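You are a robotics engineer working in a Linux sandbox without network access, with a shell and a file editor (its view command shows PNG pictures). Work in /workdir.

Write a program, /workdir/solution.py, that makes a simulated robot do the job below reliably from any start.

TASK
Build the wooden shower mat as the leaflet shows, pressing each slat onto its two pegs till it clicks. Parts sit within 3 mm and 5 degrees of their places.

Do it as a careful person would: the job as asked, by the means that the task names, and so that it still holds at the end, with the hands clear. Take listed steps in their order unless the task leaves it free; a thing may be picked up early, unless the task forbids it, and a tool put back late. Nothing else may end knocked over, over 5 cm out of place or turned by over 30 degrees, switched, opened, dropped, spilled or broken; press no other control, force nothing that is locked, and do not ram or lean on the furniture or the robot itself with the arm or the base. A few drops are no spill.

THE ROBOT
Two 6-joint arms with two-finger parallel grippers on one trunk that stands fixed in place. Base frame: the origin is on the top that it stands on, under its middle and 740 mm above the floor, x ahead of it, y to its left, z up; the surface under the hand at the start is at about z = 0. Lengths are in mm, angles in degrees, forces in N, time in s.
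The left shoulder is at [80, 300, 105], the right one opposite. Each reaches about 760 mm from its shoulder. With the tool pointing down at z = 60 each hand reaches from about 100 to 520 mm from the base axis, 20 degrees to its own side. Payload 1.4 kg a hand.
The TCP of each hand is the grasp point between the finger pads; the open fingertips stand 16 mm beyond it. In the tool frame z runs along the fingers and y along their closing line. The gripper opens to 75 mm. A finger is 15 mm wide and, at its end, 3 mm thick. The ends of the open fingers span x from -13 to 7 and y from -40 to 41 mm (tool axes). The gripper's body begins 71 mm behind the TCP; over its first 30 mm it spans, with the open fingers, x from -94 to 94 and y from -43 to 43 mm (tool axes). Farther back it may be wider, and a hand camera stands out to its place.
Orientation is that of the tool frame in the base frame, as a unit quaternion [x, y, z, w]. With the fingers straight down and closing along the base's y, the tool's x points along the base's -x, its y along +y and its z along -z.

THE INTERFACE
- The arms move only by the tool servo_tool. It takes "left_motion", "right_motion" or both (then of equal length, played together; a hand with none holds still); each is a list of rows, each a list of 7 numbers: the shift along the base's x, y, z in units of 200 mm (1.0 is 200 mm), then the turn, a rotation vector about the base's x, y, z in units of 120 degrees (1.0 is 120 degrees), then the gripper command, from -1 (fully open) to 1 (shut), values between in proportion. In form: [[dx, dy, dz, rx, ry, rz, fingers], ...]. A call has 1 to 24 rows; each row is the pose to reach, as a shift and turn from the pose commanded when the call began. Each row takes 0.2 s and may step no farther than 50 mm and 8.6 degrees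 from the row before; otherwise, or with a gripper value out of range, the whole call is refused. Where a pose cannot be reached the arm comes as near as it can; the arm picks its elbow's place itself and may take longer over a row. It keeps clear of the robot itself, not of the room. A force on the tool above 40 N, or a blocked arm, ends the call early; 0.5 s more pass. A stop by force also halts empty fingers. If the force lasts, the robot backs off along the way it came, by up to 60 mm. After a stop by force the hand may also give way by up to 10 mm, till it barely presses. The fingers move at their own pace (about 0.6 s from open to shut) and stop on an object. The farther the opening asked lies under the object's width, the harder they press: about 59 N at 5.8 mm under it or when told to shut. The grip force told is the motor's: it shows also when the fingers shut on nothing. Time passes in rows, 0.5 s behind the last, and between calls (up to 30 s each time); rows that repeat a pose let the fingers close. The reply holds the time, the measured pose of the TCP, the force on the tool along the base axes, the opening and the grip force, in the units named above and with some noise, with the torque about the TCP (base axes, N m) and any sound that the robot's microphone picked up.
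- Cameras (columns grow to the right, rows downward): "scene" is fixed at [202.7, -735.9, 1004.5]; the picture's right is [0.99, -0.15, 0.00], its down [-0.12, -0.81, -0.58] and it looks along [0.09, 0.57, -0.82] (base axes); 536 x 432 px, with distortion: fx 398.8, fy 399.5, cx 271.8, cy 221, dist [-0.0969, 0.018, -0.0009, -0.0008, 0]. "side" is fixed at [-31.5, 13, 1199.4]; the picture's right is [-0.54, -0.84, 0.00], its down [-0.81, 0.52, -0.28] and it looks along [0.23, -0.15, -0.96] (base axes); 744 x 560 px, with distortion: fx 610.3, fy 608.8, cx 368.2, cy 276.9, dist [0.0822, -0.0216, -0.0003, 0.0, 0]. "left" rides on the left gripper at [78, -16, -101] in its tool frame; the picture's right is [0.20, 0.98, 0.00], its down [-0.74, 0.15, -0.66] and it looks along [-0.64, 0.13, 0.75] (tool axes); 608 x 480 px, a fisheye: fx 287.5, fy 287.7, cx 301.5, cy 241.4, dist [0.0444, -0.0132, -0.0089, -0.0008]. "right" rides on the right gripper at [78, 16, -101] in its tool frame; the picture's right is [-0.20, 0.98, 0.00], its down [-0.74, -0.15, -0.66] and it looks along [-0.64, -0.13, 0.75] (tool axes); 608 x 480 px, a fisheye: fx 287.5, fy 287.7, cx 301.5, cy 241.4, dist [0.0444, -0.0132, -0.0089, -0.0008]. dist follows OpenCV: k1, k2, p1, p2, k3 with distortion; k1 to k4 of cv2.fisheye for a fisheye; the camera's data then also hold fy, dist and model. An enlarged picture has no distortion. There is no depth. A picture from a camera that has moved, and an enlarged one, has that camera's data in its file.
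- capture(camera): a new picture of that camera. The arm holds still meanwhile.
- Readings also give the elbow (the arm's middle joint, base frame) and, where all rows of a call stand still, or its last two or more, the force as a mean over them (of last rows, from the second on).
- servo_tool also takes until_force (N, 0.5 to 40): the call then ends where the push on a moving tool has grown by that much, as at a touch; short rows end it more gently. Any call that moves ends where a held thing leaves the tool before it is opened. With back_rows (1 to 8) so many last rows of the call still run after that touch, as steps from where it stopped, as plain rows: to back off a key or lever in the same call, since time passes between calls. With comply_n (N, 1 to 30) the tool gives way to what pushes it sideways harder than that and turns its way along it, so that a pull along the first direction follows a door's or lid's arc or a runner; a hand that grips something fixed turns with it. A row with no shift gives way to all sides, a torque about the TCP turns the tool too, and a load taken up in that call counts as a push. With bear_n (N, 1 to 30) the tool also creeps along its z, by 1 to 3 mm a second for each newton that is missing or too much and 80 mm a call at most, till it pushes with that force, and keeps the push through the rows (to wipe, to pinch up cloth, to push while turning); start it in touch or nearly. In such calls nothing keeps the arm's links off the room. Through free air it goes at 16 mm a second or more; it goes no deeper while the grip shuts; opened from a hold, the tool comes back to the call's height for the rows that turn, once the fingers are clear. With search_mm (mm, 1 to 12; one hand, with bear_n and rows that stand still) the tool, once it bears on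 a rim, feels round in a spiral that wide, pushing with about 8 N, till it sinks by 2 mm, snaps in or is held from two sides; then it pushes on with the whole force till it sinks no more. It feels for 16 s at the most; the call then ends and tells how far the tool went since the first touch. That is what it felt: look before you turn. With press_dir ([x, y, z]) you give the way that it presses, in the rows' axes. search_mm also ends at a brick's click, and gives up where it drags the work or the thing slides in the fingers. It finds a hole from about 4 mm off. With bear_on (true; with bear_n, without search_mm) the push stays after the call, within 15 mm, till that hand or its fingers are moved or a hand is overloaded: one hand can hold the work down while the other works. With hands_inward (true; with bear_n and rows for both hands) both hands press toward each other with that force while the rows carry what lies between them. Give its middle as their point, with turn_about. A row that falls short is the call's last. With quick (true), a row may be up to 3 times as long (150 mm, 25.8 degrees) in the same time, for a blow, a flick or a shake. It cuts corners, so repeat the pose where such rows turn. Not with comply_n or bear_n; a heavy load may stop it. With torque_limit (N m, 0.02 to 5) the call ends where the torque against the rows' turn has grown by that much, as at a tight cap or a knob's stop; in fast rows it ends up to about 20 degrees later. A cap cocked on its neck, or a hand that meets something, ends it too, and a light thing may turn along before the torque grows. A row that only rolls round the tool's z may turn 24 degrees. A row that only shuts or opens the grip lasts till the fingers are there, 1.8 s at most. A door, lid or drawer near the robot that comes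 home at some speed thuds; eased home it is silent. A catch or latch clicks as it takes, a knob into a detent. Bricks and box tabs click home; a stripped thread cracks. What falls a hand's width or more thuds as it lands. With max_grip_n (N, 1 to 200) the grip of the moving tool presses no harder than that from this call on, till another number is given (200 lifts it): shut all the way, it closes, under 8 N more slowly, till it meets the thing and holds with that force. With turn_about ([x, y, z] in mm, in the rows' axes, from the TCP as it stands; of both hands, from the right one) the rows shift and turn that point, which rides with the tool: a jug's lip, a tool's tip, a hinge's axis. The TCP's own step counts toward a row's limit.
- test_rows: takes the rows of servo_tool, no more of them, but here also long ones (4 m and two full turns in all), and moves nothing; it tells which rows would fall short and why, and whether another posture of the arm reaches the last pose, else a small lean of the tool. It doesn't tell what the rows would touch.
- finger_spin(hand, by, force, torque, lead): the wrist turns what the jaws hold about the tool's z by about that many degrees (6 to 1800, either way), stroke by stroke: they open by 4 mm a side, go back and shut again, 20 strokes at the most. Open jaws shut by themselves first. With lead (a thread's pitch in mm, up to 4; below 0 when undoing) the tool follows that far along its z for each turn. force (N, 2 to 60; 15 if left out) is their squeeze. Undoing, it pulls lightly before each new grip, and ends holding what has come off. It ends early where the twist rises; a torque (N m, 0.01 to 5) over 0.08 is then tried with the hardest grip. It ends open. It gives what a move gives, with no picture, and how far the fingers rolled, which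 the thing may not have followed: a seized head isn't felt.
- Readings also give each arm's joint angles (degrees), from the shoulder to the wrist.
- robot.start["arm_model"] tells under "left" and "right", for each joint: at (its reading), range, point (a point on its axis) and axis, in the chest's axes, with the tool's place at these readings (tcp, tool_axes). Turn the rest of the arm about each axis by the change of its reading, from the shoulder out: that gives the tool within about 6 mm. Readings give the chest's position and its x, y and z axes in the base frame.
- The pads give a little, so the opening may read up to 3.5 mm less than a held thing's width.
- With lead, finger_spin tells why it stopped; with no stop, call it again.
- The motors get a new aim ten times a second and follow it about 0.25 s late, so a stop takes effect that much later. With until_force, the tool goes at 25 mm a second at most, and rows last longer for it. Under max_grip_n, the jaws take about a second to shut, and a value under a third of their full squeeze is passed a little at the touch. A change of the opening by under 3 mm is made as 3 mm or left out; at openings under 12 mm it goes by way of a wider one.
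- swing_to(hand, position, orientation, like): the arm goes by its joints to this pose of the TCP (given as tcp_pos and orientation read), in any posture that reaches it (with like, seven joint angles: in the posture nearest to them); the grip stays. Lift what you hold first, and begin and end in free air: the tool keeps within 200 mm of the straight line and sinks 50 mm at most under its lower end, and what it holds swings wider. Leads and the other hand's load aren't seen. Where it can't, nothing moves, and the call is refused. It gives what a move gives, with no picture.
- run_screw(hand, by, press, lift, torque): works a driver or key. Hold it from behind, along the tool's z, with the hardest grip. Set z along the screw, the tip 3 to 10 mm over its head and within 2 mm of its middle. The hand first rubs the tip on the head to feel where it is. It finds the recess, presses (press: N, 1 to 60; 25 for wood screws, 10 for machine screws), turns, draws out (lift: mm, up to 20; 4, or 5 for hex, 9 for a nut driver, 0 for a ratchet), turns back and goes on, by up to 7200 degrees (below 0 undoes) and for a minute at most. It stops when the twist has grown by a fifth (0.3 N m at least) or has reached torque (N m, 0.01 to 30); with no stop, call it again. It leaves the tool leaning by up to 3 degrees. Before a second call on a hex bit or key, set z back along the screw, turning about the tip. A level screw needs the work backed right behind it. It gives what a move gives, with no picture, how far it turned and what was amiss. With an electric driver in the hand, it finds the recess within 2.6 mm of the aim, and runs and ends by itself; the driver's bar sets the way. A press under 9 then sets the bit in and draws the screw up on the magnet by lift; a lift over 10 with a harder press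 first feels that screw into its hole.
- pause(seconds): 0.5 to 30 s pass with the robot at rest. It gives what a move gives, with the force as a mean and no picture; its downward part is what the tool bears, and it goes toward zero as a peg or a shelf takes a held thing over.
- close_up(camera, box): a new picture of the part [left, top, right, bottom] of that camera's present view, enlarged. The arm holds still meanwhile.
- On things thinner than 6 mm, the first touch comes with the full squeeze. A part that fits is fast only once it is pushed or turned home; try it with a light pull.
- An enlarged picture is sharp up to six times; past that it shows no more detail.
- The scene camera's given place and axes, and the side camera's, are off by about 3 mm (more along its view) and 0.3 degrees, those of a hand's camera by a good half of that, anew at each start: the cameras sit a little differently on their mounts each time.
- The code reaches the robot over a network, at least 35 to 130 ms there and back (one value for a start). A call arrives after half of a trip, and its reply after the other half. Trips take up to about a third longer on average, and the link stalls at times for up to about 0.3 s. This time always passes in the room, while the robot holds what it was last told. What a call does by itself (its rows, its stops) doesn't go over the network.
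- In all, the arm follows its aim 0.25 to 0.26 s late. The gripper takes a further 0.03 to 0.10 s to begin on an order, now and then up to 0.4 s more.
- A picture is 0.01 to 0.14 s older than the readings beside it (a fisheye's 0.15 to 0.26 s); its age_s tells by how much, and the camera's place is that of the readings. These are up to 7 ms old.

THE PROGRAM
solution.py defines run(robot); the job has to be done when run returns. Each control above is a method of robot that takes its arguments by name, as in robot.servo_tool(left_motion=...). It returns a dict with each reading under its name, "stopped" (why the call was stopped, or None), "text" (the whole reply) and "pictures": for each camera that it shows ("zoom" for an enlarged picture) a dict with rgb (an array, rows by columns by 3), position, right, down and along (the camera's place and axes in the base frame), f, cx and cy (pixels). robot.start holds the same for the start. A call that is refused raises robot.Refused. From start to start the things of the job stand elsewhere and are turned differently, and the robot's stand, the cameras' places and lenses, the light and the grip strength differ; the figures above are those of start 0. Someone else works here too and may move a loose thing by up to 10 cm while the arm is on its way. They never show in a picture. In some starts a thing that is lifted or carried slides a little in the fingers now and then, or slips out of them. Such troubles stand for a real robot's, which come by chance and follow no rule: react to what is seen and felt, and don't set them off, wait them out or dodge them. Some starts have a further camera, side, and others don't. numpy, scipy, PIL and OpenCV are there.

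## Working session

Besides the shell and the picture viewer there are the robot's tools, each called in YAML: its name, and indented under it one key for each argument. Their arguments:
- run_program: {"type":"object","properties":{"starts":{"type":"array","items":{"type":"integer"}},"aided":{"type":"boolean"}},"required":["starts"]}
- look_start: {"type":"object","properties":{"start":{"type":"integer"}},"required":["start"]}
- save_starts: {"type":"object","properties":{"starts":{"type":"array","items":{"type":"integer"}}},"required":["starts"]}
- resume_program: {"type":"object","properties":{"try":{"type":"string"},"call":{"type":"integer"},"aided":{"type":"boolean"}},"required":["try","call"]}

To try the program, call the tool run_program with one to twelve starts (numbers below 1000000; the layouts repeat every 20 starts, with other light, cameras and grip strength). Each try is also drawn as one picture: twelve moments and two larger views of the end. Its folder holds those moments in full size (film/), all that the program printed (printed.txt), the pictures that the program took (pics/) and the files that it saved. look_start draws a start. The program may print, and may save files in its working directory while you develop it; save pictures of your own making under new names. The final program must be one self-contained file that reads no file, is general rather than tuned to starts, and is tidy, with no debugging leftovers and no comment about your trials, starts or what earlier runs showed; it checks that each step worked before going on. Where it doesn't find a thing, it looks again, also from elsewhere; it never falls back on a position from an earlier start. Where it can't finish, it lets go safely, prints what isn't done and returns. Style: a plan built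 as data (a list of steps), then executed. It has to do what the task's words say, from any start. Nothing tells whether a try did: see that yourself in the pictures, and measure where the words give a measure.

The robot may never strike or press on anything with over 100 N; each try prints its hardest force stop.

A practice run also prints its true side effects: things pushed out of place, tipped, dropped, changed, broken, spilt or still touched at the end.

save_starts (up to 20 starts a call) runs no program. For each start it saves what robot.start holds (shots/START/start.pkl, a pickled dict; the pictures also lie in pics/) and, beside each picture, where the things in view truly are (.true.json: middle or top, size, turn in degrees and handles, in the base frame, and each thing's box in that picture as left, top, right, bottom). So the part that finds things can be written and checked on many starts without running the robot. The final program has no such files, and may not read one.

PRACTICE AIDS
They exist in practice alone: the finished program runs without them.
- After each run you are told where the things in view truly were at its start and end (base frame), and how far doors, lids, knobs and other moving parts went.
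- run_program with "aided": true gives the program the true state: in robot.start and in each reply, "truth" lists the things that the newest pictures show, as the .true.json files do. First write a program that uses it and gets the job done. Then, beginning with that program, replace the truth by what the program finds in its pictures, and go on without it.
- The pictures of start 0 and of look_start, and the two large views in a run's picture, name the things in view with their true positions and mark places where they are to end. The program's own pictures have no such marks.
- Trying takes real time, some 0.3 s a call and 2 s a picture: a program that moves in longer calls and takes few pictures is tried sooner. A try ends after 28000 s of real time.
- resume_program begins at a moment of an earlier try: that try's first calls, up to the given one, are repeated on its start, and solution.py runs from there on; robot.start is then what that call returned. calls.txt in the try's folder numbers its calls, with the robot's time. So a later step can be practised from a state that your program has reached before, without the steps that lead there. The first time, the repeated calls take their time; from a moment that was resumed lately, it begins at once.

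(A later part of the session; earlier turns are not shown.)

```bash
cd /workdir && cat src/f_work.py
```

```text
# ---------------------------------------------------------------- the work

Step = collections.namedtuple("Step", "colour quarter across")
HOVER = 48.0
CLOSE_UPS = {"middle": ((110, -280, 20), (560, 280, 20)), "left": ((130, 50, 20), (600, 620, 20)),
             "right": ((130, -620, 20), (600, -50, 20))}
SEARCH_AREAS = [("left", (0, 330, 0), 230, 190), ("right", (0, -330, 0), 230, 190), ("middle", (-30, 0, 0), 200, 150)]
PECKS = [(0, 0), (0, 0), (1.8, 0), (-1.8, 0), (0, 1.8), (0, -1.8)]     # where the holes are tried, from their place
PRESSES = (12, 16, 20, 24, 28, 32, 35, 38, 41, 44, 47)                  # N, of which friction takes a part
SLIDES = [(0, 0, 0), (0, 5, 0), (0, 0, 10), (0, 0, -10), (10, 0, 0), (-10, 0, 0)]     # of a held slat: x, z and pitch
OUTLOOKS = [(240, 230, 130, -5), (230, 430, 130, 15), (380, 400, 110, 15), (380, 200, 110, -15), (230, 60, 130, -45)]


class Job:
    """Both arms at the bench, and the things they do there."""

    def __init__(self, robot):
        self.robot, self.bench = robot, Bench()
        self.arms = [Arm(robot, "left"), Arm(robot, "right")]
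        self.cameras = {name: View(picture) for name, picture in robot.start["pictures"].items()
                        if name in ("scene", "side")}
        self.seat_strain = functools.cache(
            lambda arm, step, grip: placing(arm, self.place(step), inverse(grasp_pose(*grip)), self.bench)[0])

    def place(self, step):
        return self.bench.grid @ seat_pose(step.quarter, step.across)

    # ------------------------------------------------------------ getting about

    def park(self, arm):
        if not arm.parked:
            rest = pose((110, arm.side * 520, 140), pointing_down(arm.side * 75))
            arm.travel(arm.posture_for(rest)[0], self.bench.overshoot)
            arm.grip(arm.opening)
            arm.parked = True

    def go(self, arm, tool):
        for other in self.arms:
            if other is not arm:
                self.park(other)
        arm.travel(arm.posture_for(tool)[0], self.bench.overshoot)

    # ------------------------------------------------------------ looking

    def close_up(self, camera, low, high):
        whole = self.cameras[camera]
        pixels = whole.project(corners(low, high))
        frame = np.clip(np.r_[pixels.min(0), pixels.max(0)].round(), 0, np.tile(whole.rgb.shape[1::-1], 2))
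        return View(self.robot.close_up(camera=camera, box=frame.astype(int).tolist())["pictures"]["zoom"])

    def survey(self):
        """Find the grid and the loose slats with the fixed cameras."""
        bench, hidden = self.bench, [one for arm in self.arms for one in arm.boxes()]
        sightings = []
        for camera in self.cameras:
            views = {part: self.close_up(camera, *span) for part, span in CLOSE_UPS.items()}
            grid = bench.find_grid(views["middle"], hidden)
            trace('grid by', camera, None if grid is None else (grid[:3, 3], yaw_of(grid)))  #DBG
            if grid is not None:
                sightings.append((views, grid, views["middle"].camera[2, 2] ** 6))
        if not sightings:
            raise Setback("the grid was not seen")
        if bench.grid is None:
            bench.grid = flat_pose(*np.average([(*grid[:3, 3], yaw_of(grid)) for _, grid, _ in sightings], axis=0,
                                               weights=[weight for _, _, weight in sightings]))
        for views, grid, _ in sightings:
            bench.register(list(views.values()), grid, hidden)
        for search in (bench.search, bench.search_on_top):
            for part, centre, half_x, half_y in SEARCH_AREAS:
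                search([views[part] for views, _, _ in sightings], apply(bench.grid, centre), half_x, half_y, hidden)

    def look(self, arm, doubt=4.0, unsure=()):
        """A picture from a hand, and whether the things that it shows told where the hand truly is.

        doubt: how far off the hand may be (mm). unsure: boxes that may hide things, but tell nothing.
        """
        bench, view = self.bench, arm.view()
        things = moved(inverse(bench.grid), bench.loose_boxes() + list(unsure))
        models = [bench.kit() + things, bench.kit() + [(frame, half + 3, OTHER) for frame, half, _ in things]]
        carried = [box(view.tool @ arm.held.pose, SLAT + (8, 3, 3), "other")] if arm.held else []

        def fit(model, guess, doubt):
            reaches = [reach for reach in (24, 16, 10, 6, 3) if reach < 3 * doubt]
            return Fit([view], model, guess, (doubt,) * 3 + (doubt / 3,) * 3, carried, reaches, pivot=view.tool[:3, 3])

        best = fit(models[0], bench.grid, doubt)
        if best.share < 0.82:
            # The hand may be farther off than was thought, or the loose slats may lie otherwise.
            guesses = [pose(shift) @ bench.grid for shift in np.vstack([np.zeros(3), 10 * np.eye(3), -10 * np.eye(3)])]
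            if norm(view.tool[:2, 3] - bench.grid[:2, 3]) < 220:
                guesses += grid_shifts(view, models[0], bench.grid, carried, 50, 4)
            for other in (fit(model, guess, 10) for model in models for guess in guesses):
                best = other if other.score > 1.1 * best.score else best
        placed = best.share > 0.55 and best.count > 80
        trace('  look', arm.hand, PICTURE(), best.count, round(best.share, 2), difference(view.tool, bench.grid @ inverse(best.pose) @ view.tool), 'spread', best.spread, '' if placed else 'NOT PLACED'); show(view, best)  #DBG
        if placed:
            view.correct(bench.grid @ inverse(best.pose) @ view.tool)
        view.tint = tint_of(view, bench.grid)
        return view, placed

    def sight(self, arm, doubt=4.0, unsure=()):
        """Look from a hand that touches nothing, and learn from it how far its readings are off."""
        view, placed = self.look(arm, doubt, unsure)
        if placed:
            arm.learn(view.tool)
        return view, placed

    def acquaint(self, arm):
        """Learn an arm's errors over the grid, whose pattern tells them best."""
        for x, y in ((-50, 100), (-80, 60), (-30, 140)):
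            self.go(arm, self.bench.grid @ pose((x, arm.side * y, 115), pointing_down(-arm.side * 35, 5)))
            if arm.adrift:
                arm.feel()
            if self.sight(arm, 12)[1]:
                return
        raise Setback(f"the {arm.hand} hand's camera did not find the grid")

    def look_round(self, arm, doubted=None):
        """Search the hand's surroundings for loose slats; one that is doubted has to be found anew."""
        view, placed = self.sight(arm, 10)
        self.bench.loose = [slat for slat in self.bench.loose if slat is not doubted]
        if placed:
            area = [view], apply(view.tool, (-30, 0, 0)), 180, 180, []
            self.bench.search(*area, hints=[doubted.pose] if doubted else [])
            self.bench.search_on_top(*area)

    def lacking(self, steps):
        wanted = collections.Counter(step.colour for step in steps)
        return wanted - collections.Counter(slat.colour for slat in self.bench.loose)

    def seek(self, steps):
        """Look from more and more places until there is a loose slat for each of these steps."""
        for arm in self.arms:
            if self.lacking(steps) and not arm.parked:
                self.park(arm)
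                self.survey()
        for x, y, z, yaw in OUTLOOKS:
            for arm in self.arms:
                if self.lacking(steps):
                    self.go(arm, pose((x, arm.side * y, z), pointing_down(arm.side * yaw)))
                    self.look_round(arm)

    # ------------------------------------------------------------ choosing

    def cost(self, grasp, step, failures):
        """Of taking a slat this way to a seat; a grip that doesn't suit the seat can be changed on the way."""
        strain = self.seat_strain(grasp.arm, step, grasp.grip) if grasp.grip in GRIPS else np.inf
        if strain == np.inf:
            strain = 60 + min(self.seat_strain(grasp.arm, step, grip) for grip in GRIPS)
        crosses_over = grasp.arm is not self.arms[step.quarter // 2]
        return grasp.cost + strain + 4 * crosses_over + 8 * failures[grasp.arm, grasp.grip]

    def choose(self, steps, failures):
        """The grasp for the first of these steps that leaves good ones for the rest.

        A slat that lies on the grid or on other slats is taken first.
        """
        slats = [slat for slat in self.bench.loose if slat.colour == steps[0].colour]
        costs, best = np.full((len(steps), len(slats)), 1e3), {}
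        costs[0] = 1e5
        for (column, slat), arm in itertools.product(enumerate(slats), self.arms):
            x, y, z = apply(inverse(self.bench.grid), slat.pose[:3, 3])
            in_the_way = max(abs(x), abs(y)) < 165 or z > 26
            for grasp, (row, step) in itertools.product(grasps(arm, slat, self.bench), enumerate(steps)):
                cost = self.cost(grasp, step, failures) - 200 * (in_the_way and row == 0) - (row == 0)
                cost += 200 / slat.evidence
                if cost < costs[row, column]:
                    costs[row, column], best[row, column] = cost, grasp
        for row, column in zip(*linear_sum_assignment(costs)):
            if row == 0 and (row, column) in best:
                return best[row, column]
        raise Setback(f"no {steps[0].colour} slat is within reach")

    # ------------------------------------------------------------ taking a slat

    def find_again(self, grasp, step, failures):
        """Look down on the chosen slat, and choose the grasp anew for how it is seen to lie."""
        arm, before = grasp.arm, grasp.slat
        self.look_round(arm, before)
        choices = [choice for slat in self.bench.loose if slat.colour == step.colour and in_line(slat.pose, before.pose)
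                   for choice in grasps(arm, slat, self.bench)]
        if not choices:
            raise Setback("the slat is not where it was seen")
        return min(choices, key=lambda choice: self.cost(choice, step, failures)
                   + norm(difference(arm.true_tool(), choice.target(HOVER))) / 30)

    def track(self, arm, slat):
        """Measure hand and slat in one picture, and give that picture."""
        view, _ = self.sight(arm)
        others = self.bench.things(slat)
        fit = fit_slat([view], slat.model, slat.pose, (4, 4, 2, 2, 2, 3), others, (10, 5, 3))
        trace('  track', fit.count, round(fit.share, 2), difference(slat.pose, fit.pose), 'spread', fit.spread); show(view, fit, 's')  #DBG
        if fit.share < 0.55 or fit.count < 40:
            raise Setback("the slat was lost from sight")
        slat.pose = fit.pose
        return view

    def straddle(self, grasp):
        """Steer the open fingers round a slat by the hand's camera."""
        arm = grasp.arm
        arm.grip(grasp.opening)
        if norm(difference(arm.true_tool(), grasp.target(HOVER))) > 30:
            self.go(arm, grasp.target(HOVER))
            self.track(arm, grasp.slat)
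        sideways = min((grasp.opening - grasp.slat.size[1]) / 5 + 0.5, 3.0)
        for height, limits in ((APPROACH, (5, sideways, 5, 4, 4, 2)), (0, (6, 3.5, 2.8, 4, 4, 3))):
            for _ in range(5):
                arm.glide(grasp.target(height), tries=3)
                self.track(arm, grasp.slat)
                to_slat = inverse(grasp.slat.pose)
                miss = difference(to_slat @ grasp.target(height), to_slat @ arm.true_tool())
                trace('at', height, miss)  #DBG
                if np.all(np.abs(miss) < limits):
                    break
            else:
                raise Setback("the fingers did not get round the slat")

    def tip_over(self, grasp):
        """Look at both faces of a slat that stands on its edge, and push it over onto the one with the holes."""
        arm, darkness = grasp.arm, {}
        for side in (-1, 1):
            self.go(arm, grasp.target(HOVER, 100 * side))
            darkness[side] = hole_darkness(self.track(arm, grasp.slat), grasp.slat.pose, side)
        trace('holes', darkness)  #DBG
        self.straddle(grasp)
        self.bench.loose.remove(grasp.slat)
        arm.glide(grasp.target(0, max(darkness, key=darkness.get) * (grasp.opening / 2 + 22)))

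    def fetch(self, grasp, step, failures):
        """Go to a slat, grip it and lift it."""
        arm, earlier = grasp.arm, failures.copy()
        failures[arm, grasp.grip] += 1
        self.go(arm, grasp.target(HOVER))
        grasp = self.find_again(grasp, step, earlier)
        failures[arm, grasp.grip] = earlier[arm, grasp.grip] + 1
        trace('grasp', arm.hand, grasp.grip, grasp.opening, round(grasp.cost, 1), grasp.slat.pose[:3, 3], 'tilt', round(tilt_of(grasp.slat.pose)), 'middle', np.round(arm.middle, 1))  #DBG
        if grasp.slat.size is ON_EDGE:
            self.tip_over(grasp)
            raise Setback("the slat stood on its edge and was tipped over")
        self.straddle(grasp)
        tool = arm.true_tool()
        arm.grip(0)
        self.bench.loose.remove(grasp.slat)
        if not arm.holding():
            raise Setback("the fingers did not close on the slat")
        arm.held = Slat(step.colour, squared(inverse(tool) @ grasp.slat.pose, np.median(arm.middle or [0])), 100)
        arm.glide(raised(tool, 25), 6.0)
        self.measure(arm, self.sight(arm)[0])
        arm.middle.append(finger_middle(arm.held.pose))

    # ------------------------------------------------------------ putting it in place

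    def measure(self, arm, view):
        """Find how the held slat sits in the fingers, where it may have slid; give its pose."""
        held = arm.held

        def fit(guess, doubt, reaches):
            return Fit([view], slat_model(held.colour), view.tool @ guess, doubt, (), reaches, spacing=2.0, kind=Rim)

        best = still = fit(held.pose, (1, 1, 1.5, 1, 2, 1), (3, 3))
        if still.share < 0.88:
            slid = max((fit(pose((x, 0, z), turn((0, pitch, 0))) @ held.pose, (5, 2, 4, 5, 6, 1), (reach, 4, 3))
                        for x, z, pitch in SLIDES for reach in (6, 14)), key=lambda one: one.score)
            best = slid if slid.score > 1.3 * still.score + 3 else still
        trace('  held', best.count, round(best.share, 2), difference(held.pose, inverse(view.tool) @ best.pose), 'still', round(still.share, 2)); show(view, best, 'h')  #DBG
        if best.share < 0.4 or best.count < 35:
            raise Setback("the held slat was not made out")
        if best.share > 0.55:
            held.pose = inverse(view.tool) @ best.pose
        return view.tool @ held.pose

    def steer(self, arm, goal, limits, tries, slant=(0, 0)):
        """Bring the held slat to a pose by the hand's camera, and give its miss.

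        slant: the line, in mm sideways for each mm up, along which a miss in height does no harm.
        """
        for _ in range(tries):
            arm.glide(goal @ inverse(arm.held.pose), 3.5, tries=4)
            view, placed = self.sight(arm)
            miss = difference(goal, self.measure(arm, view))
            miss[:2] -= miss[2] * np.array(slant)
            trace('steer', round(goal[2, 3] - HOME_HEIGHT), miss)  #DBG
            if placed and np.all(np.abs([norm(miss[:2]), miss[2], norm(miss[3:5]), miss[5]]) < limits):
                break
        return miss

    def carry(self, arm, place):
        """Carry the held slat over a place; give that place, turned the way the slat is to go in."""
        for _ in range(2):
            strain, end = placing(arm, place, arm.held.pose, self.bench)
            if strain == np.inf:
                raise Setback("the slat needs another grip")
            above = raised(end @ inverse(arm.held.pose), HOVER)
            if norm(difference(arm.true_tool(), above)) < 40:
                break
            self.go(arm, above)
            self.measure(arm, self.sight(arm, 10)[0])
        return end

    def height_on_pegs(self, arm, place):
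        """How far the higher of the held slat's two holes is above home."""
        view, _ = self.look(arm)
        seen = inverse(place) @ self.measure(arm, view)
        trace('on pegs', difference(np.eye(4), seen), arm.heard)  #DBG
        return seen[2, 3] + PEG_OFFSET * abs(seen[2, 0])

    def lower(self, arm, aim):
        """Lower the held slat onto the pegs by the shoulder alone, which keeps its line; give the posture before."""
        touching = raised(aim, ON_PEGS)
        arc = arm.body.forward(arm.angles + arm.error - arm.dip(5)) @ inverse(arm.true_tool())
        rise = difference(touching, arc @ touching)
        miss = self.steer(arm, arc @ touching, (1.2, 3.0, 2.5, 0.8), 4, rise[:2] / rise[2])
        above = arm.angles
        arm.follow([above + arm.dip(ON_PEGS + rise[2] + miss[2] - 1, 4)], 3.0)
        return above

    def thread(self, arm, place):
        """Set the held slat's holes on the pegs with a light push; give the joints' angles for home."""
        arm.glide(raised(place, 24) @ inverse(arm.held.pose), 5.0, tries=2)
        for shift in PECKS:
            above = self.lower(arm, place @ pose((*shift, 0)))
            height = self.height_on_pegs(arm, place)
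            home = arm.body.solve(place @ inverse(arm.held.pose), arm.angles, arm.error, 1.0)[0]
            if 5.5 < height < 8 and not arm.clicked:
                arm.bear(home, 10)
                height = self.height_on_pegs(arm, place)
            if height < 5.5 or arm.clicked:
                return home
            arm.follow([above], 5.0)
        raise Setback("the slat did not go onto its pegs")

    def press(self, arm, home):
        """Press harder and harder until the slat clicks, then ease off."""
        for force in PRESSES:
            if arm.clicked or arm.force > 35:
                break
            arm.bear(home, force)
        trace('pressed', force, round(arm.force), arm.heard)  #DBG
        arm.bear(home, 0, 12.0)
        if not arm.clicked:
            raise Setback("the slat did not click")

    def let_go(self, arm, place):
        """Open the fingers a little and lift them straight off a slat that lies at this place."""
        tool, arm.held = place @ inverse(arm.held.pose), None
        arm.grip(SLAT[1] + 6)
        arm.glide(raised(tool, 15), 5.0)
        arm.glide(raised(tool, HOVER), 12.0)

    def inspect(self, arm, colour, place):
        """The slat that the hand sees at the place where it was let go, or None."""
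        view, _ = self.sight(arm, unsure=[box(place, SLAT + 4, "other")])
        others = self.bench.things()
        fit = fit_slat([view], slat_model(colour), place, (3, 3, 3, 2, 2, 2), others, (8, 4, 3))
        trace('inspect', fit.count, round(fit.share, 2), difference(place, fit.pose), slat_colour([view], place, others)); show(view, fit, 'i')  #DBG
        if fit.share > 0.5 and fit.count > 30:
            return Slat(colour, fit.pose, fit.score)
        return Slat(colour, place, 30) if slat_colour([view], place, others) == colour else None

    def seat(self, arm, step):
        """Carry the held slat to its seat, press it home, let go and see that it stays there."""
        if abs(apply(inverse(arm.held.pose), (0, 0, 16))[0]) > PEG_OFFSET - 9:
            raise Setback("the slat is held too near its end")
        place = self.carry(arm, self.place(step))
        arm.heard = ""
        # Once it has clicked the slat is fast, and must not be pulled at whatever else goes wrong.
        try:
            self.press(arm, self.thread(arm, place))
        except Setback:
            if not arm.clicked:
                raise
        try:
            self.let_go(arm, place)
            stayed = self.inspect(arm, step.colour, place) is not None
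        except Setback:
            stayed = True
        if not stayed:
            raise Setback("the slat did not stay on its pegs")
        self.bench.seated.append((seat_pose(step.quarter, step.across), step.colour))

    def free_place(self, arm):
        """A clear place on the board where the arm can lay down what it holds and take it up again."""
        choices = []
        for x, y, yaw in itertools.product((-80, -40, 0, 40, 80), (205, 250, 300, 350), range(0, 180, 30)):
            place = self.bench.grid @ flat_pose(x, arm.side * y, BOARD_TOP + SLAT[2] / 2, yaw)
            rim = apply(place, list(itertools.product(np.linspace(-70, 70, 8), (-20, 0, 20), (-3,))))
            room = distance_to(moved(self.bench.grid, stop_model() + grid_model()) + self.bench.loose_boxes(), rim)
            if room > 8:
                choices.append((20 * np.exp(-room / 10) + norm(place[:2, 3] - arm.tool[:2, 3]) / 100, place))
        holds = (arm.held.pose, inverse(grasp_pose(*GRIPS[0])))
        choices = [(cost + sum(placing(arm, place, hold, self.bench)[0] for hold in holds), place)
                   for cost, place in sorted(choices, key=lambda choice: choice[0])[:30]]
        if not choices:
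            raise Setback("the board has no free place")
        return min(choices, key=lambda choice: choice[0])[1]

    def set_down(self, arm):
        colour = arm.held.colour
        place = self.carry(arm, self.free_place(arm))
        self.steer(arm, raised(place, 15), (5, 4, 4, 4), 2)
        arm.glide(raised(place, -1) @ inverse(arm.held.pose))
        self.let_go(arm, place)
        self.bench.loose.append(self.inspect(arm, colour, place) or Slat(colour, place, 30))

    # ------------------------------------------------------------ a whole step

    def recover(self):
        """After a setback, bring the hands back to empty and clear, and see where things now lie."""
        for arm in self.arms:
            if not arm.parked:
                if not (arm.held and arm.holding()):
                    arm.held = None
                    arm.grip(arm.opening or max(arm.gap + 6, 50))
                arm.glide(raised(arm.true_tool(), max(90 - arm.true_tool()[2, 3], 0)), 8.0)
                if arm.lessons and not arm.held:
                    self.look_round(arm)
                if arm.lessons and arm.adrift:
                    self.acquaint(arm)
                if arm.held:
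                    self.set_down(arm)

    def get_ready(self):
        """Find out afresh where everything is."""
        for arm in self.arms:
            self.park(arm)
        self.bench.loose = []
        self.survey()
        for arm in self.arms:
            self.acquaint(arm)

    def perform(self, steps, failures):
        """Do the first of these steps, which are all that are left of one colour."""
        self.seek(steps)
        grasp = self.choose(steps, failures)
        self.fetch(grasp, steps[0], failures)
        self.seat(grasp.arm, steps[0])

    def attempt(self, steps):
        """Try the first of these steps until it is done or the tries are used up; tell whether it is done."""
        failures = collections.Counter()
        for number in range(10):
            try:
                if number:
                    self.recover()
                if number % 3 == 2 or not all(arm.lessons for arm in self.arms):
                    self.get_ready()
                self.perform(steps, failures)
                return True
            except (Setback, self.robot.Refused) as setback:
                trace('SETBACK', setback)  #DBG
                print(f"{describe(steps[0])}: {setback}")
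        return False

    def finish(self):
        """Lay down anything that is held, and take the hands away."""
        for action, arm in itertools.product((self.set_down, self.park), self.arms):
            for _ in range(2):
                try:
                    if action == self.park or (arm.held and arm.holding()):
                        action(arm)
                except (Setback, self.robot.Refused) as setback:
                    print(f"clearing the {arm.hand} hand: {setback}")


def describe(step):
    return f"{step.colour} slat, {('far left', 'near left', 'near right', 'far right')[step.quarter]}"


# The leaflet's steps: in each quarter of the grid, from its middle outward, a cream, an orange and a brown slat.
PLAN = [Step("cream", 0, 26), Step("cream", 1, 26), Step("cream", 2, 26), Step("cream", 3, 26),
        Step("orange", 3, 76), Step("orange", 2, 76), Step("orange", 1, 76), Step("orange", 0, 76),
        Step("brown", 0, 126), Step("brown", 1, 126), Step("brown", 2, 126), Step("brown", 3, 126)]


def run(robot):
    job, left = Job(robot), list(PLAN)
    while left and job.attempt([step for step in left if step.colour == left[0].colour]):
        trace('DONE', left[0])  #DBG
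        left.pop(0)
    job.finish()
    print("Not done: " + "; ".join(map(describe, left)) if left else "All twelve slats clicked home.")
```

```bash
cd /workdir && cat src/c_arm.py
```

```text
# ---------------------------------------------------------------- an arm

PLAY = np.array([0.4, 1.4, 0.95, 1.1, 0.9, 0.85])            # degrees by which friction lets a joint trail
JERK = np.array([0.18, 0.25, 0.25, 0.25, 0.15, 0.18])        # degrees by which a joint that sticks and slips misses
SLACK = np.array([1.0, 1.0, 2.0, 1.3, 1.3, 0.7])             # errors of the tool that matter alike (mm, degrees)
STIFFNESS = np.array([1.4, 1.4, 1.4, 0.175, 0.175, 0.175])   # N m per degree of trailing
STAND_DOUBT, JOINT_DOUBT = np.array([8.0, 3.0, 2.0]), 1.5    # how far an arm's foot and its joints may be off
OPEN = 75.0
TRAVEL_HEIGHT = 62.0                                         # of the lowest point of hand and slat


def corners(low, high):
    return np.array(list(itertools.product(*zip(low, high))), float)


HAND_BODY = np.vstack([list(itertools.product((-94, 0, 94), (-43, 0, 43), (-115, -71))),
                       corners((-50, -62, -62), (10, 62, -62))])


class Setback(Exception):
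    """Something did not work out; the step can be tried again."""


class Arm:
    """One arm: what it was told, what it reads, and how far its readings are known to be off."""

    def __init__(self, robot, hand):
        self.robot, self.hand = robot, hand
        self.side = 1 if hand == "left" else -1
        self.chain = self.body = Chain(robot.start, hand)       # as the robot reckons it, and where it truly stands
        self.heard = ""
        self.read(robot.start)
        self.command, self.opening = self.tool, OPEN
        self.play, self.sag = PLAY, np.zeros(6)     # half the width of each joint's friction band, and its middle
        self.adrift = False     # after a stop the commanded pose is known only roughly
        self.lessons = []       # the joints' readings in some postures, and where the tool truly was
        self.errors = []        # how far the joints were from their readings in each of them
        self.error = np.zeros(6)
        self.middle = []        # where held slats were seen along the tool's y: the fingers' true middle
        self.held = None        # the held slat, with its pose in the tool's frame
        self.parked = False

    def read(self, reply):
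        self.heard += str(reply.get("heard", ""))
        self.force = norm(reply[self.hand + "_ft_force"])
        self.tool = pose(reply[self.hand + "_tcp_pos"],
                         Rotation.from_quat(reply[self.hand + "_orientation"]).as_matrix())
        self.gap = reply[self.hand + "_finger_gap"]
        self.angles = self.chain.solve(self.tool, np.array(reply[self.hand + "_joint angles"])[self.chain.used],
                                       margin=-5)[0]

    def learn(self, true_tool):
        """Note where the tool truly is, and explain all such lessons by the arm's stand and the joints' errors."""
        self.lessons = [lesson for lesson in self.lessons if norm(lesson[0] - self.angles) > 15]
        self.lessons.append((self.angles, true_tool))
        effects, misses = [], []
        for angles, tool in self.lessons:
            read, jacobian = self.chain.jacobian(angles)
            effects.append(np.hstack([np.eye(6, 3) * STAND_DOUBT, jacobian * JOINT_DOUBT]) * LEVERAGE[:, None])
            misses.append(difference(read, tool) * LEVERAGE)
        effects = np.vstack(effects)
        causes = np.linalg.solve(effects.T @ effects + 4 * np.eye(9), effects.T @ np.concatenate(misses))
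        self.body = self.chain.shifted(causes[:3] * STAND_DOUBT)
        self.errors = [self.body.solve(tool, angles, margin=-20)[0] - angles for angles, tool in self.lessons]
        self.error = self.errors[-1]

    def expected_error(self, angles):
        if not self.lessons:
            return np.zeros(6)
        places = np.array([place for place, _ in self.lessons])
        weights = 1 / (0.5 + np.linalg.norm((places - angles) / (60, 15, 25, 25, 30, 90), axis=1)) ** 3
        return weights @ np.array(self.errors) / weights.sum()

    def true_tool(self):
        return self.body.forward(self.angles + self.error)

    def posture_for(self, target):
        """The readings at which the tool is expected to be at a distant target, and their miss."""
        angles = self.body.facing(target)
        for _ in range(2):
            angles, miss = self.body.solve(target, angles, self.expected_error(angles), 2.0)
        return angles, miss

    def outline(self):
        """The outermost points of the hand and of what it holds, in the tool's frame."""
        points = [HAND_BODY, corners((-4, -self.opening / 2 - 3, 16), (4, self.opening / 2 + 3, 16))]
        if self.held is not None:
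            points.append(apply(self.held.pose, corners(-SLAT / 2, SLAT / 2)))
        return np.vstack(points)

    def boxes(self):
        """Boxes round the arm, for what it hides from a fixed camera."""
        tool, points, _ = self.body.joints(self.angles + self.error)
        boxes = [box(tool @ pose((0, 0, -130)), (190, 100, 130), "other"),
                 box(tool @ pose((-15, 0, -25)), (60, 110, 80), "other")]
        for start, end in zip(np.vstack([points[0] * (1, 1, 0), points[1:5]]), points[1:]):
            lie = Rotation.align_vectors([end - start], [(1, 0, 0)])[0].as_matrix()
            boxes.append(box(pose((start + end) / 2, lie), (norm(end - start) + 60, 70, 70), "other"))
        return boxes

    def play_rows(self, poses):
        """One call with these poses as its rows; gives why it was stopped and the row that fell short, if any."""
        rows = [(difference(self.command, one) / (200, 200, 200, 120, 120, 120)).tolist()
                + [1 - 2 * self.opening / OPEN] for one in poses]
        reply = self.robot.servo_tool(**{self.hand + "_motion": rows})
        self.read(reply)
        trace('  send', self.hand, len(poses), 'cmd-q', self.chain.solve(poses[-1], self.angles, margin=-5)[0] - self.angles, 'F', reply[self.hand + '_ft_force'], 'gap', self.gap, reply['stopped'] or '', extra(reply))  #DBG
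        short = re.search(r"out of reach\D*(\d+)", reply["text"])
        short = min(int(short[1]), len(poses)) if short else 0
        self.command = self.tool if reply["stopped"] else poses[short - 1]
        self.adrift = self.adrift or bool(reply["stopped"] or short)
        return reply["stopped"], short

    def send(self, poses):
        """Play these poses; where the arm falls short of one, it draws back a little the way it came."""
        way = [self.command] + poses
        for first in range(0, len(poses), 24):
            stopped, short = self.play_rows(poses[first:first + 24])
            if stopped:
                raise Setback(stopped)
            if short:
                self.play_rows(way[:first + short][:-4:-1])
                raise Setback("the arm fell short")
            if self.held and not self.holding():
                raise Setback("the slat slipped out")

    @property
    def clicked(self):
        return "snap" in self.heard or "click" in self.heard

    def holding(self):
        return abs(self.gap - SLAT[1]) < 4.5

    def drive(self, legs, rest=1):
        """Command the joints along legs of (angles, mm a row at most), then rest for so many rows."""
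        poses, start = [], self.commanded()
        for end, pace in legs:
            end = np.clip(end, self.chain.limits[:, 0] + 0.3, self.chain.limits[:, 1] - 0.3)
            dense = [self.chain.forward(angles) for angles in np.linspace(start, end, 9)]
            steps = np.array([difference(a, b) for a, b in zip(dense, dense[1:])]) * 8
            count = int(max(np.linalg.norm(steps[:, :3], axis=1).max() / pace,
                            np.linalg.norm(steps[:, 3:], axis=1).max() / 6.5)) + 1
            poses += [self.chain.forward(angles) for angles in np.linspace(start, end, count + 1)[1:]]
            start = end
        self.send(poses + poses[-1:] * rest)

    def feel(self):
        """Rock all joints to and fro in free air: they trail alike both ways, which shows what is commanded."""
        middle, trails = self.commanded(), []
        for sense in (1, -1):
            self.drive([(middle + sense * (1.2 + 2 * PLAY) * (1, 1, -1, 1, 1, 1), 10.0)])
            trails.append(self.commanded() - self.angles)
        trace('  felt', np.mean(trails, axis=0) - self.sag)  #DBG
        self.command = self.chain.forward(self.commanded() - np.mean(trails, axis=0) + self.sag)
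        self.adrift = False

    def follow(self, way, pace):
        """Lead the joints through these angles, commanding each ahead by what its friction takes."""
        angles, lead, legs = self.angles, np.zeros(6), []
        for goal in way:
            lead = np.where(np.abs(goal - angles) > 0.05, np.sign(goal - angles) * self.play, lead)
            if not legs:
                legs.append((angles + self.sag + 0.8 * lead, 40.0))
            legs.append((goal + self.sag + lead, pace))
            angles = goal
        self.drive(legs)

    def step_toward(self, target):
        """The change of angles that gets nearest to a target, leaving still the joints whose jerk would spoil it."""
        jacobian = self.body.jacobian(self.angles + self.error)[1] / SLACK[:, None]
        miss = jacobian @ (self.body.solve(target, self.angles, self.error, 1.0)[0] - self.angles)
        choices = []
        for moving in itertools.product((0, 1), repeat=6):
            step = np.linalg.lstsq(jacobian * moving, miss, rcond=None)[0] * moving
            choices.append((norm(jacobian @ step - miss) ** 2 + norm(jacobian * JERK * moving) ** 2, step))
        return min(choices, key=lambda choice: choice[0])[1]

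    def glide(self, target, pace=4.0, tries=1):
        """A short straight move of the true tool in free air, corrected by the readings."""
        for _ in range(tries):
            step = self.step_toward(target)
            if not step.any():
                break
            goal = self.angles + step
            self.follow([goal], pace)
            short = (goal - self.angles) * (step != 0) * (not self.adrift)
            self.sag = np.clip(self.sag + 0.35 * short, -0.6 * PLAY, 0.6 * PLAY)
            self.play = np.clip(self.play + 0.25 * short * np.sign(step), 0.6 * PLAY, 1.7 * PLAY)
            trace('    step', step, 'short', short, 'miss', difference(target, self.true_tool()), 'sag', self.sag, 'play', self.play)  #DBG

    def travel(self, goal, overshoot):
        """Go to a posture at travel height, drawing back by what overshoot(points) asks on the way."""
        way, outline = [], self.outline()
        count = int(np.abs((goal - self.angles) / (4, 4, 5, 5, 5, 6)).max()) + 1
        for angles in np.linspace(self.angles, goal, count + 1):
            error = self.expected_error(angles) if way else self.error
            tool = self.body.forward(angles + error)
            points = apply(tool, outline)
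            shift = np.array([-overshoot(points) if way else 0, 0, max(TRAVEL_HEIGHT - points[:, 2].min(), 0)])
            way.append(self.body.solve(pose(shift) @ tool, angles, error, 2.0)[0])
        self.parked = False
        try:
            self.follow(way, 38.0)
        finally:
            self.error = self.expected_error(self.angles)

    def commanded(self):
        return self.chain.solve(self.command, self.angles, margin=-5)[0]

    def levers(self, angles):
        """How far each joint lifts the tool (m per radian)."""
        return np.degrees(self.body.jacobian(angles + self.error)[1][2]) / 1000

    def dip(self, depth, force=0.0):
        """The turn of the shoulder alone that lowers the tool this far, and then presses with this force."""
        lever = self.levers(self.angles)[1]
        return -(np.degrees(depth / 1000 / lever) + force * lever / STIFFNESS[1]) * np.eye(6)[1]

    def bear(self, angles, force, pace=6.0):
        """Command the joints so far beyond these angles that the tool presses straight down with this force."""
        self.drive([(angles + self.sag - force * self.levers(angles) / STIFFNESS, pace)])

    def grip(self, opening):
        """Set the fingers' opening, with the joints at ease where they are."""
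        self.opening = opening
        self.drive([(self.angles + self.sag, 40.0)], 4)

    def view(self):
        reply = self.robot.capture(camera=self.hand)
        self.heard += str(reply.get("heard", ""))
        view = View(reply["pictures"][self.hand], self.tool, self.gap)
        view.correct(self.true_tool())
        return view
```

```bash
cd /workdir && cat src/a_geom.py src/d_bench.py src/e_plan.py
```

```text
import collections
import copy
import functools
import itertools
import re

import cv2
import numpy as np
from scipy.optimize import linear_sum_assignment
from scipy.spatial import ConvexHull
from scipy.spatial.transform import Rotation


# ---------------------------------------------------------------- poses (4 x 4, mm)

def pose(position=(0, 0, 0), rotation=None):
    result = np.eye(4)
    result[:3, 3] = position
    if rotation is not None:
        result[:3, :3] = rotation
    return result


def turn(vector):
    """The rotation matrix of a rotation vector in degrees."""
    return cv2.Rodrigues(np.radians(np.asarray(vector, float)))[0]


def turn_vector(rotation):
    return np.degrees(Rotation.from_matrix(rotation).as_rotvec())


def flat_pose(x, y, z, yaw=0.0):
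    return pose((x, y, z), turn((0, 0, yaw)))


def inverse(frame):
    return pose(-frame[:3, :3].T @ frame[:3, 3], frame[:3, :3].T)


def apply(frame, points):
    return np.asarray(points) @ frame[:3, :3].T + frame[:3, 3]


def difference(start, end):
    """Shift and turn (base axes) that lead from one pose to another."""
    return np.r_[end[:3, 3] - start[:3, 3], turn_vector(end[:3, :3] @ start[:3, :3].T)]


def displaced(frame, step):
    return pose(frame[:3, 3] + step[:3], turn(step[3:]) @ frame[:3, :3])


def raised(frame, height):
    return pose((0, 0, height)) @ frame


def pointing_down(yaw=0.0, pitch=0.0):
    """The tool's orientation with the fingers down, leaning their tips by pitch toward the heading yaw."""
    return turn((0, 0, yaw)) @ turn((0, -pitch, 0)) @ np.diag([-1.0, 1.0, -1.0])


def yaw_of(frame):
    return np.degrees(np.arctan2(frame[1, 0], frame[0, 0]))


def tilt_of(frame):
    return np.degrees(np.arccos(np.clip(frame[2, 2], -1, 1)))


def norm(vector):
    return float(np.linalg.norm(vector))


# ---------------------------------------------------------------- kinematics

LEVERAGE = np.array([1, 1, 1, 3, 3, 3])     # a turn of one degree counts like a shift of three mm


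class Chain:
    """The six joints of one arm, from the model that the robot tells."""

    def __init__(self, start, hand):
        model = start["arm_model"][hand]
        chest = pose(start["chest position"], np.array(start["chest axes"]).T)
        self.used = [j for j, (low, high) in enumerate(model["range"]) if high > low]
        self.rest = np.array(model["at"])[self.used]
        self.limits = np.array(model["range"])[self.used]
        self.points = apply(chest, np.array(model["point"])[self.used])
        axes = np.array(model["axis"])[self.used] @ chest[:3, :3].T
        self.axes = axes / np.linalg.norm(axes, axis=1, keepdims=True)
        tool_axes = Rotation.from_matrix(np.array(model["tool_axes"]).T).as_matrix()
        self.tool = chest @ pose(model["tcp"], tool_axes)

    def shifted(self, shift):
        other = copy.copy(self)
        other.points, other.tool = self.points + shift, pose(shift) @ self.tool
        return other

    def joints(self, angles):
        """The tool's pose, and a point and the axis of each joint."""
        frame, points, axes = np.eye(4), [], []
        for point, axis, change in zip(self.points, self.axes, angles - self.rest):
            points.append(apply(frame, point))
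            axes.append(frame[:3, :3] @ axis)
            rotation = turn(axis * change)
            frame = frame @ pose(point - rotation @ point, rotation)
        return frame @ self.tool, np.array(points), np.array(axes)

    def forward(self, angles):
        return self.joints(angles)[0]

    def jacobian(self, angles):
        """The tool's pose, and its shift (mm) and turn (degrees) per degree of each joint."""
        frame, points, axes = self.joints(angles)
        return frame, np.vstack([np.radians(np.cross(axes, frame[:3, 3] - points)).T, axes.T])

    def facing(self, target):
        """Angles to start a search from: the arm at rest, swung toward the target and rolled like it."""
        angles = self.rest.copy()
        (x0, y0, _), (x1, y1, _) = (frame[:3, 3] - self.points[0] for frame in (self.tool, target))
        angles[0] += np.degrees(np.arctan2(y1, x1) - np.arctan2(y0, x0)) * self.axes[0, 2]
        frame, _, axes = self.joints(angles)
        angles[5] += difference(frame, target)[3:] @ axes[5]
        return np.clip(angles, *self.limits.T)

    def solve(self, target, seed, error=0.0, margin=0.0):
        """Readings at which the tool is at the target, given the joints' error, and by how much they miss it."""
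        angles, low, high = seed, self.limits[:, 0] + margin, self.limits[:, 1] - margin
        for _ in range(30):
            frame, jacobian = self.jacobian(angles + error)
            miss = difference(frame, target) * LEVERAGE
            if norm(miss) < 0.01:
                break
            jacobian = jacobian * LEVERAGE[:, None]
            slope = jacobian.T @ miss
            jacobian[:, ((angles <= low) & (slope < 0)) | ((angles >= high) & (slope > 0))] = 0
            step = np.linalg.solve(jacobian.T @ jacobian + 0.02 * np.eye(6), jacobian.T @ miss)
            before, angles = angles, np.clip(angles + step * 25 / max(np.abs(step).max(), 25), low, high)
            if norm(angles - before) < 0.005:
                break
        return angles, norm(miss)


# ---------------------------------------------------------------- what lies where

KIT = grid_model() + stop_model() + board_model() + peg_model() + leaflet_model()


class Slat:
    """A loose slat as it was last seen; evidence tells how well."""

    def __init__(self, colour, frame, evidence, size=SLAT):
        self.colour, self.pose, self.evidence, self.size = colour, frame, evidence, size
        self.model = slat_model(colour, size)

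    def boxes(self):
        return moved(self.pose, self.model)


class Bench:
    """The grid on its board, the slats that are home on it, and the loose ones."""

    def __init__(self):
        self.grid = None
        self.seated = []        # (pose in the grid's frame, colour)
        self.loose = []

    def seated_boxes(self):
        return [one for seat, colour in self.seated for one in moved(seat, slat_model(colour))]

    def kit(self):
        return KIT + self.seated_boxes()

    def things(self, without=None):
        """All that is known to be there, in the base frame."""
        return moved(self.grid, self.kit()) + self.loose_boxes(without)

    def loose_boxes(self, without=None):
        return [one for slat in self.loose if slat is not without for one in slat.boxes()]

    def find_grid(self, view, hidden):
        """The grid's level pose as a fixed camera sees it, or None."""
        for yaw in sorted(range(-44, 45, 4), key=abs):
            for guess in grid_shifts(view, self.kit(), flat_pose(350, 0, 0, yaw), hidden, 180, 2):
                fit = Fit([view], self.kit(), guess, (10, 10, 0.01, 0.01, 0.01, 3), hidden, reaches=(8, 4, 3))
                if fit.share > 0.55 and fit.count > 150:
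                    return fit.pose
        return None

    def register(self, views, guess, hidden):
        """Put the pictures of one fixed camera where the grid shows that they were taken from."""
        fit = Fit(views, self.kit(), guess, (10, 10, 10, 0.6, 0.6, 1), hidden, reaches=(6, 3))
        for view in views:
            view.camera = self.grid @ inverse(fit.pose) @ view.camera

    def missing(self):
        """How many slats of each colour are neither home nor known to lie anywhere."""
        colours = [colour for _, colour in self.seated] + [slat.colour for slat in self.loose]
        return collections.Counter(dict.fromkeys(WOODS, 4)) - collections.Counter(colours)

    def match(self, views, mark, hidden, size, least_share):
        """The slat of this shape that best explains the views near a place, or None."""
        kit = moved(self.grid, self.kit())
        beside = [one for slat in self.loose if not in_line(mark, slat.pose) for one in slat.boxes()]
        others, best = kit + beside + hidden, None
        for _ in range(2):
            for rank, guess in enumerate(resting_poses(mark, [kit, kit + beside], size)):
                colour = slat_colour(views, guess, others, size)
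                if colour not in WOODS:
                    continue
                doubt = (8, 8, 1.5, 1.5 + tilt_of(guess) / 4, 1.5, 6)
                fit = fit_slat(views, slat_model(colour, size), guess, doubt, others, (10, 5, 3))
                evidence = fit.score * (0.9 if rank else 1)
                if (fit.share > least_share and evidence > (best.evidence if best else 55)
                        and slat_colour(views, fit.pose, others, size) == colour):
                    best = Slat(colour, fit.pose, evidence, size)
                    best.share = fit.share  #DBG
            if best is None or norm(difference(mark, best.pose)[[0, 1, 5]]) < 2:
                break
            mark = best.pose
        return best

    def examine(self, views, mark, hidden):
        """The slat near a place, or None; it counts as standing on its edge only if that fits clearly better."""
        flat = self.match(views, mark, hidden, SLAT, 0.55)
        standing = [self.match(views, mark @ pose((0, shift, 0)), hidden, ON_EDGE, 0.75) for shift in (-7, 7)]
        if any(standing): trace('    examine', mark[:3, 3], [s and (s.colour, s.pose[:3, 3], round(tilt_of(s.pose)), round(s.evidence), round(s.share, 2)) for s in [flat] + standing])  #DBG
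        return max(filter(None, [flat] + standing), default=None,
                   key=lambda slat: slat.evidence * (1.25 if slat is flat else 1))

    def note(self, views, marks, hidden, found, covered):
        """List the slats at these ranked marks, but for those marks that are covered by one found."""
        for _, mark in sorted(marks, key=lambda ranked: ranked[0]):
            slat = None if any(covered(mark, other.pose) for other in found) else self.examine(views, mark, hidden)
            rivals = [other for other in self.loose if slat and clashing(slat.pose, other.pose)]
            if slat and not any(other in found and other.evidence > slat.evidence for other in rivals):
                self.loose = [other for other in self.loose if other not in rivals] + [slat]
                found.append(slat)

    def search_on_top(self, views, centre, half_x, half_y, hidden):
        """Look round a place for missing slats, which may lie on others or on the grid."""
        for colour in self.missing():
            known, marks = self.things() + hidden, []
            for view, height in itertools.product(views, (32, 48)):
                plane = pose((*centre[:2], height), self.grid[:3, :3])
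                marks += enumerate(slat_marks(view, plane, half_x, half_y, 2, known, colour))
            self.note(views, marks, hidden, [slat for slat in self.loose if slat.colour == colour], in_line)
            self.report('on top ' + colour)  #DBG

    def search(self, views, centre, half_x, half_y, hidden, hints=()):
        """Bring the list of loose slats up to date with what some views show round a place, and at hinted poses."""
        plane, marks, found = pose((*centre[:2], 24), self.grid[:3, :3]), [(np.inf, hint) for hint in hints], []
        for view in views:
            view.tint = tint_of(view, self.grid)
            marks += enumerate(slat_marks(view, plane, half_x, half_y, 9,
                                          hidden + moved(self.grid, leaflet_model() + self.seated_boxes())))
        self.note(views, marks, hidden, found, overlapping)
        for slat in list(self.loose):
            if slat not in found and np.all(np.abs(apply(inverse(plane), slat.pose[:3, 3])[:2]) < (half_x, half_y)):
                others = self.things(slat) + hidden
                if slat_colour(views, slat.pose, others, slat.size) not in (None, slat.colour):
                    trace('  gone', slat.colour, slat.pose[:3, 3])  #DBG
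                    self.loose.remove(slat)
        self.report('loose')  #DBG
#DBG
    def report(self, tag):  #DBG
        trace('  ' + tag, ' | '.join(f'{s.colour[0]}{"EDGE" * (s.size is ON_EDGE)} {s.pose[0, 3]:.0f},{s.pose[1, 3]:.0f},{s.pose[2, 3]:.0f} y{yaw_of(s.pose) % 180:.0f} t{tilt_of(s.pose):.0f} e{s.evidence:.0f}' for s in sorted(self.loose, key=lambda s: (s.colour, s.pose[1, 3]))))  #DBG

    def overshoot(self, points):
        """How far points reach into the room of the leaflet."""
        if self.grid is None:
            return 0.0
        x, y, z = apply(inverse(self.grid), points).T
        return max(np.minimum(x - BOARD_HALF[0] - 0.6 * z, 2 * (LEAFLET_HALF + 15 - np.abs(y))).max(), 0)


# ---------------------------------------------------------------- choosing arm, slat and grasp

HALF_TURN = flat_pose(0, 0, 0, 180)
APPROACH = 20.0     # over this last stretch the fingers move square to the slat's top, however it leans
GRIPS = [(along, pitch) for along in (0, -13, 13, -26, 26) for pitch in (8, 0, 15, -8, 22, -15, 29, -23)]
END_GRIPS = [(along, pitch) for along in (-42, 42, -56, 56) for pitch in (8, 29, -23)]      # only to move a slat by
FINGER_SIDES = np.array([(x, thickness, z) for z, thickness, xs in (
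    (16, 3.0, (-4, 4)), (11, 3.9, (-9, 0, 5)), (6, 4.7, (-14, -4, 6)), (-7, 7.0, (-28, -10, 8))) for x in xs])


def grasp_pose(along, pitch, roll=0.0, depth=10.0):
    """The tool in a slat's frame, its fingertips at this place along the slat and this deep under its top."""
    return (pose((along, 0, SLAT[2] / 2 - depth), turn((roll, 0, 0)) @ pointing_down(0, pitch))
            @ pose((0, 0, -16)))


def grip_cost(along, pitch):
    """A slat is pressed home best from straight above its middle, where the camera also sees both its ends."""
    return (along / 20) ** 2 + 3 * (along > 20) + ((pitch - 6) / 16) ** 2


def strain(arm, frame, grasp, bench):
    """How awkward it is for an arm to work at a slat with the tool at this pose in its frame; infinite if it can't."""
    tool, foot = frame @ grasp, arm.body.points[0, :2]
    outward = np.r_[tool[:2, 3] - foot, 0]
    if norm(outward) > 660:
        return np.inf
    hand = apply(tool, HAND_BODY)
    from_foot = min(np.linalg.norm(hand[:, :2] - foot, axis=1).min(), norm(outward) - 66)
    if from_foot < 76 or hand[:, 2].min() < 42 or norm(tool[:2, 3] - foot * (1, -1)) < 260:
        return np.inf
    angles, miss = arm.posture_for(pose(outward / norm(outward) * 5 + 14 * frame[:3, 2]) @ tool)
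    if miss > 0.5:
        return np.inf
    room = np.abs(arm.chain.limits - angles[:, None]).min(1) / (5, 5, 14, 6, 5, 5)
    return 10 * np.exp(-room).sum() + 15 * np.exp((80 - from_foot) / 10) + bench.overshoot(hand) / 3


class Grasp:
    """A way for an arm to take a slat: tool is the hand's pose in the slat's frame."""

    def __init__(self, arm, slat, grip, tool, opening, cost):
        self.arm, self.slat, self.grip, self.tool, self.opening, self.cost = arm, slat, grip, tool, opening, cost

    def target(self, height, aside=0.0):
        """The tool's pose this high above the grasp, with the fingers' true middle over the slat's or aside of it."""
        square = min(height, APPROACH)
        centred = self.tool @ pose((0, -np.median(self.arm.middle or [0]), 0))
        return raised(self.slat.pose @ pose((0, aside, square)) @ centred, height - square)


def rolls(arm, frame):
    """Leans about a slat's axis to try: none, back toward upright if it lies aslant, outward if it lies far off."""
    lean, outward = np.degrees(np.arcsin(frame[2, 1])), frame[:2, 3] - arm.body.points[0, :2]
    upright = [-10 * np.sign(lean)] if abs(lean) > 14 else []
    reaching = [roll * np.sign(outward @ frame[:2, 1]) for roll in (10, 15)] if norm(outward) > 450 else []
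    return [0] + upright + reaching


def fingering(frame, grip, roll, obstacles):
    """The cost, the opening and the depth with which the fingers best get round a slat."""
    choices = []
    for depth, opening in itertools.product((10, 8), (58, 52, 47)):
        sides = FINGER_SIDES + (0, opening / 2, 0)
        points = apply(frame @ grasp_pose(*grip, roll, depth), np.vstack([sides, sides * (1, -1, 1)]))
        room = distance_to(obstacles, np.vstack([points + height * frame[:3, 2] for height in (0, 7, 14)]))
        slack = (opening - SLAT[1]) / 2 - abs(roll) / 8
        cost = 8 * np.exp(-min(room, 6) / 2) + 8 * np.exp(-slack / 2) + (10 - depth) / 2
        choices.append((cost if room > -1 else np.inf, opening, depth))
    return min(choices)


def grasps(arm, slat, bench):
    """The best grasp of a slat for each grip, where the arm reaches it and the fingers have room."""
    if norm(slat.pose[:2, 3] - arm.body.points[0, :2]) > 680:
        return []
    obstacles, best = near(bench.things(slat), slat.pose, 90), {}
    for flip in (np.eye(4), HALF_TURN):
        for roll, grip in itertools.product(rolls(arm, slat.pose @ flip), GRIPS + END_GRIPS):
            cost, least = grip_cost(*grip) + (roll / 6) ** 2, best[grip].cost if grip in best else np.inf
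            if cost < least:
                cost += strain(arm, slat.pose @ flip, grasp_pose(*grip, roll), bench)
            if cost < least:
                cramp, opening, depth = fingering(slat.pose @ flip, grip, roll, obstacles)
                if cost + cramp < least:
                    best[grip] = Grasp(arm, slat, grip, flip @ grasp_pose(*grip, roll, depth), opening, cost + cramp)
    return list(best.values())


def placing(arm, place, held, bench):
    """The strain of putting a held slat at a place, and that place, turned end for end if that is easier."""
    return min(((strain(arm, end, inverse(held), bench), end) for end in (place, place @ HALF_TURN)),
               key=lambda choice: choice[0])


def squared(held, middle):
    """A slat's pose in the tool's frame once the closing fingers have turned it square to themselves."""
    across = np.array([0, np.sign(held[1, 1]), 0])
    along = np.cross(across, held[:3, 2]) / norm(np.cross(across, held[:3, 2]))
    return pose((held[0, 3], middle, held[2, 3]), np.array([along, across, np.cross(along, across)]).T)


def finger_middle(held):
    """Where a held slat's axis passes the fingertips, along the tool's y."""
    return held[1, 3] - held[1, 0] * held[0, 3] / held[0, 0]
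```

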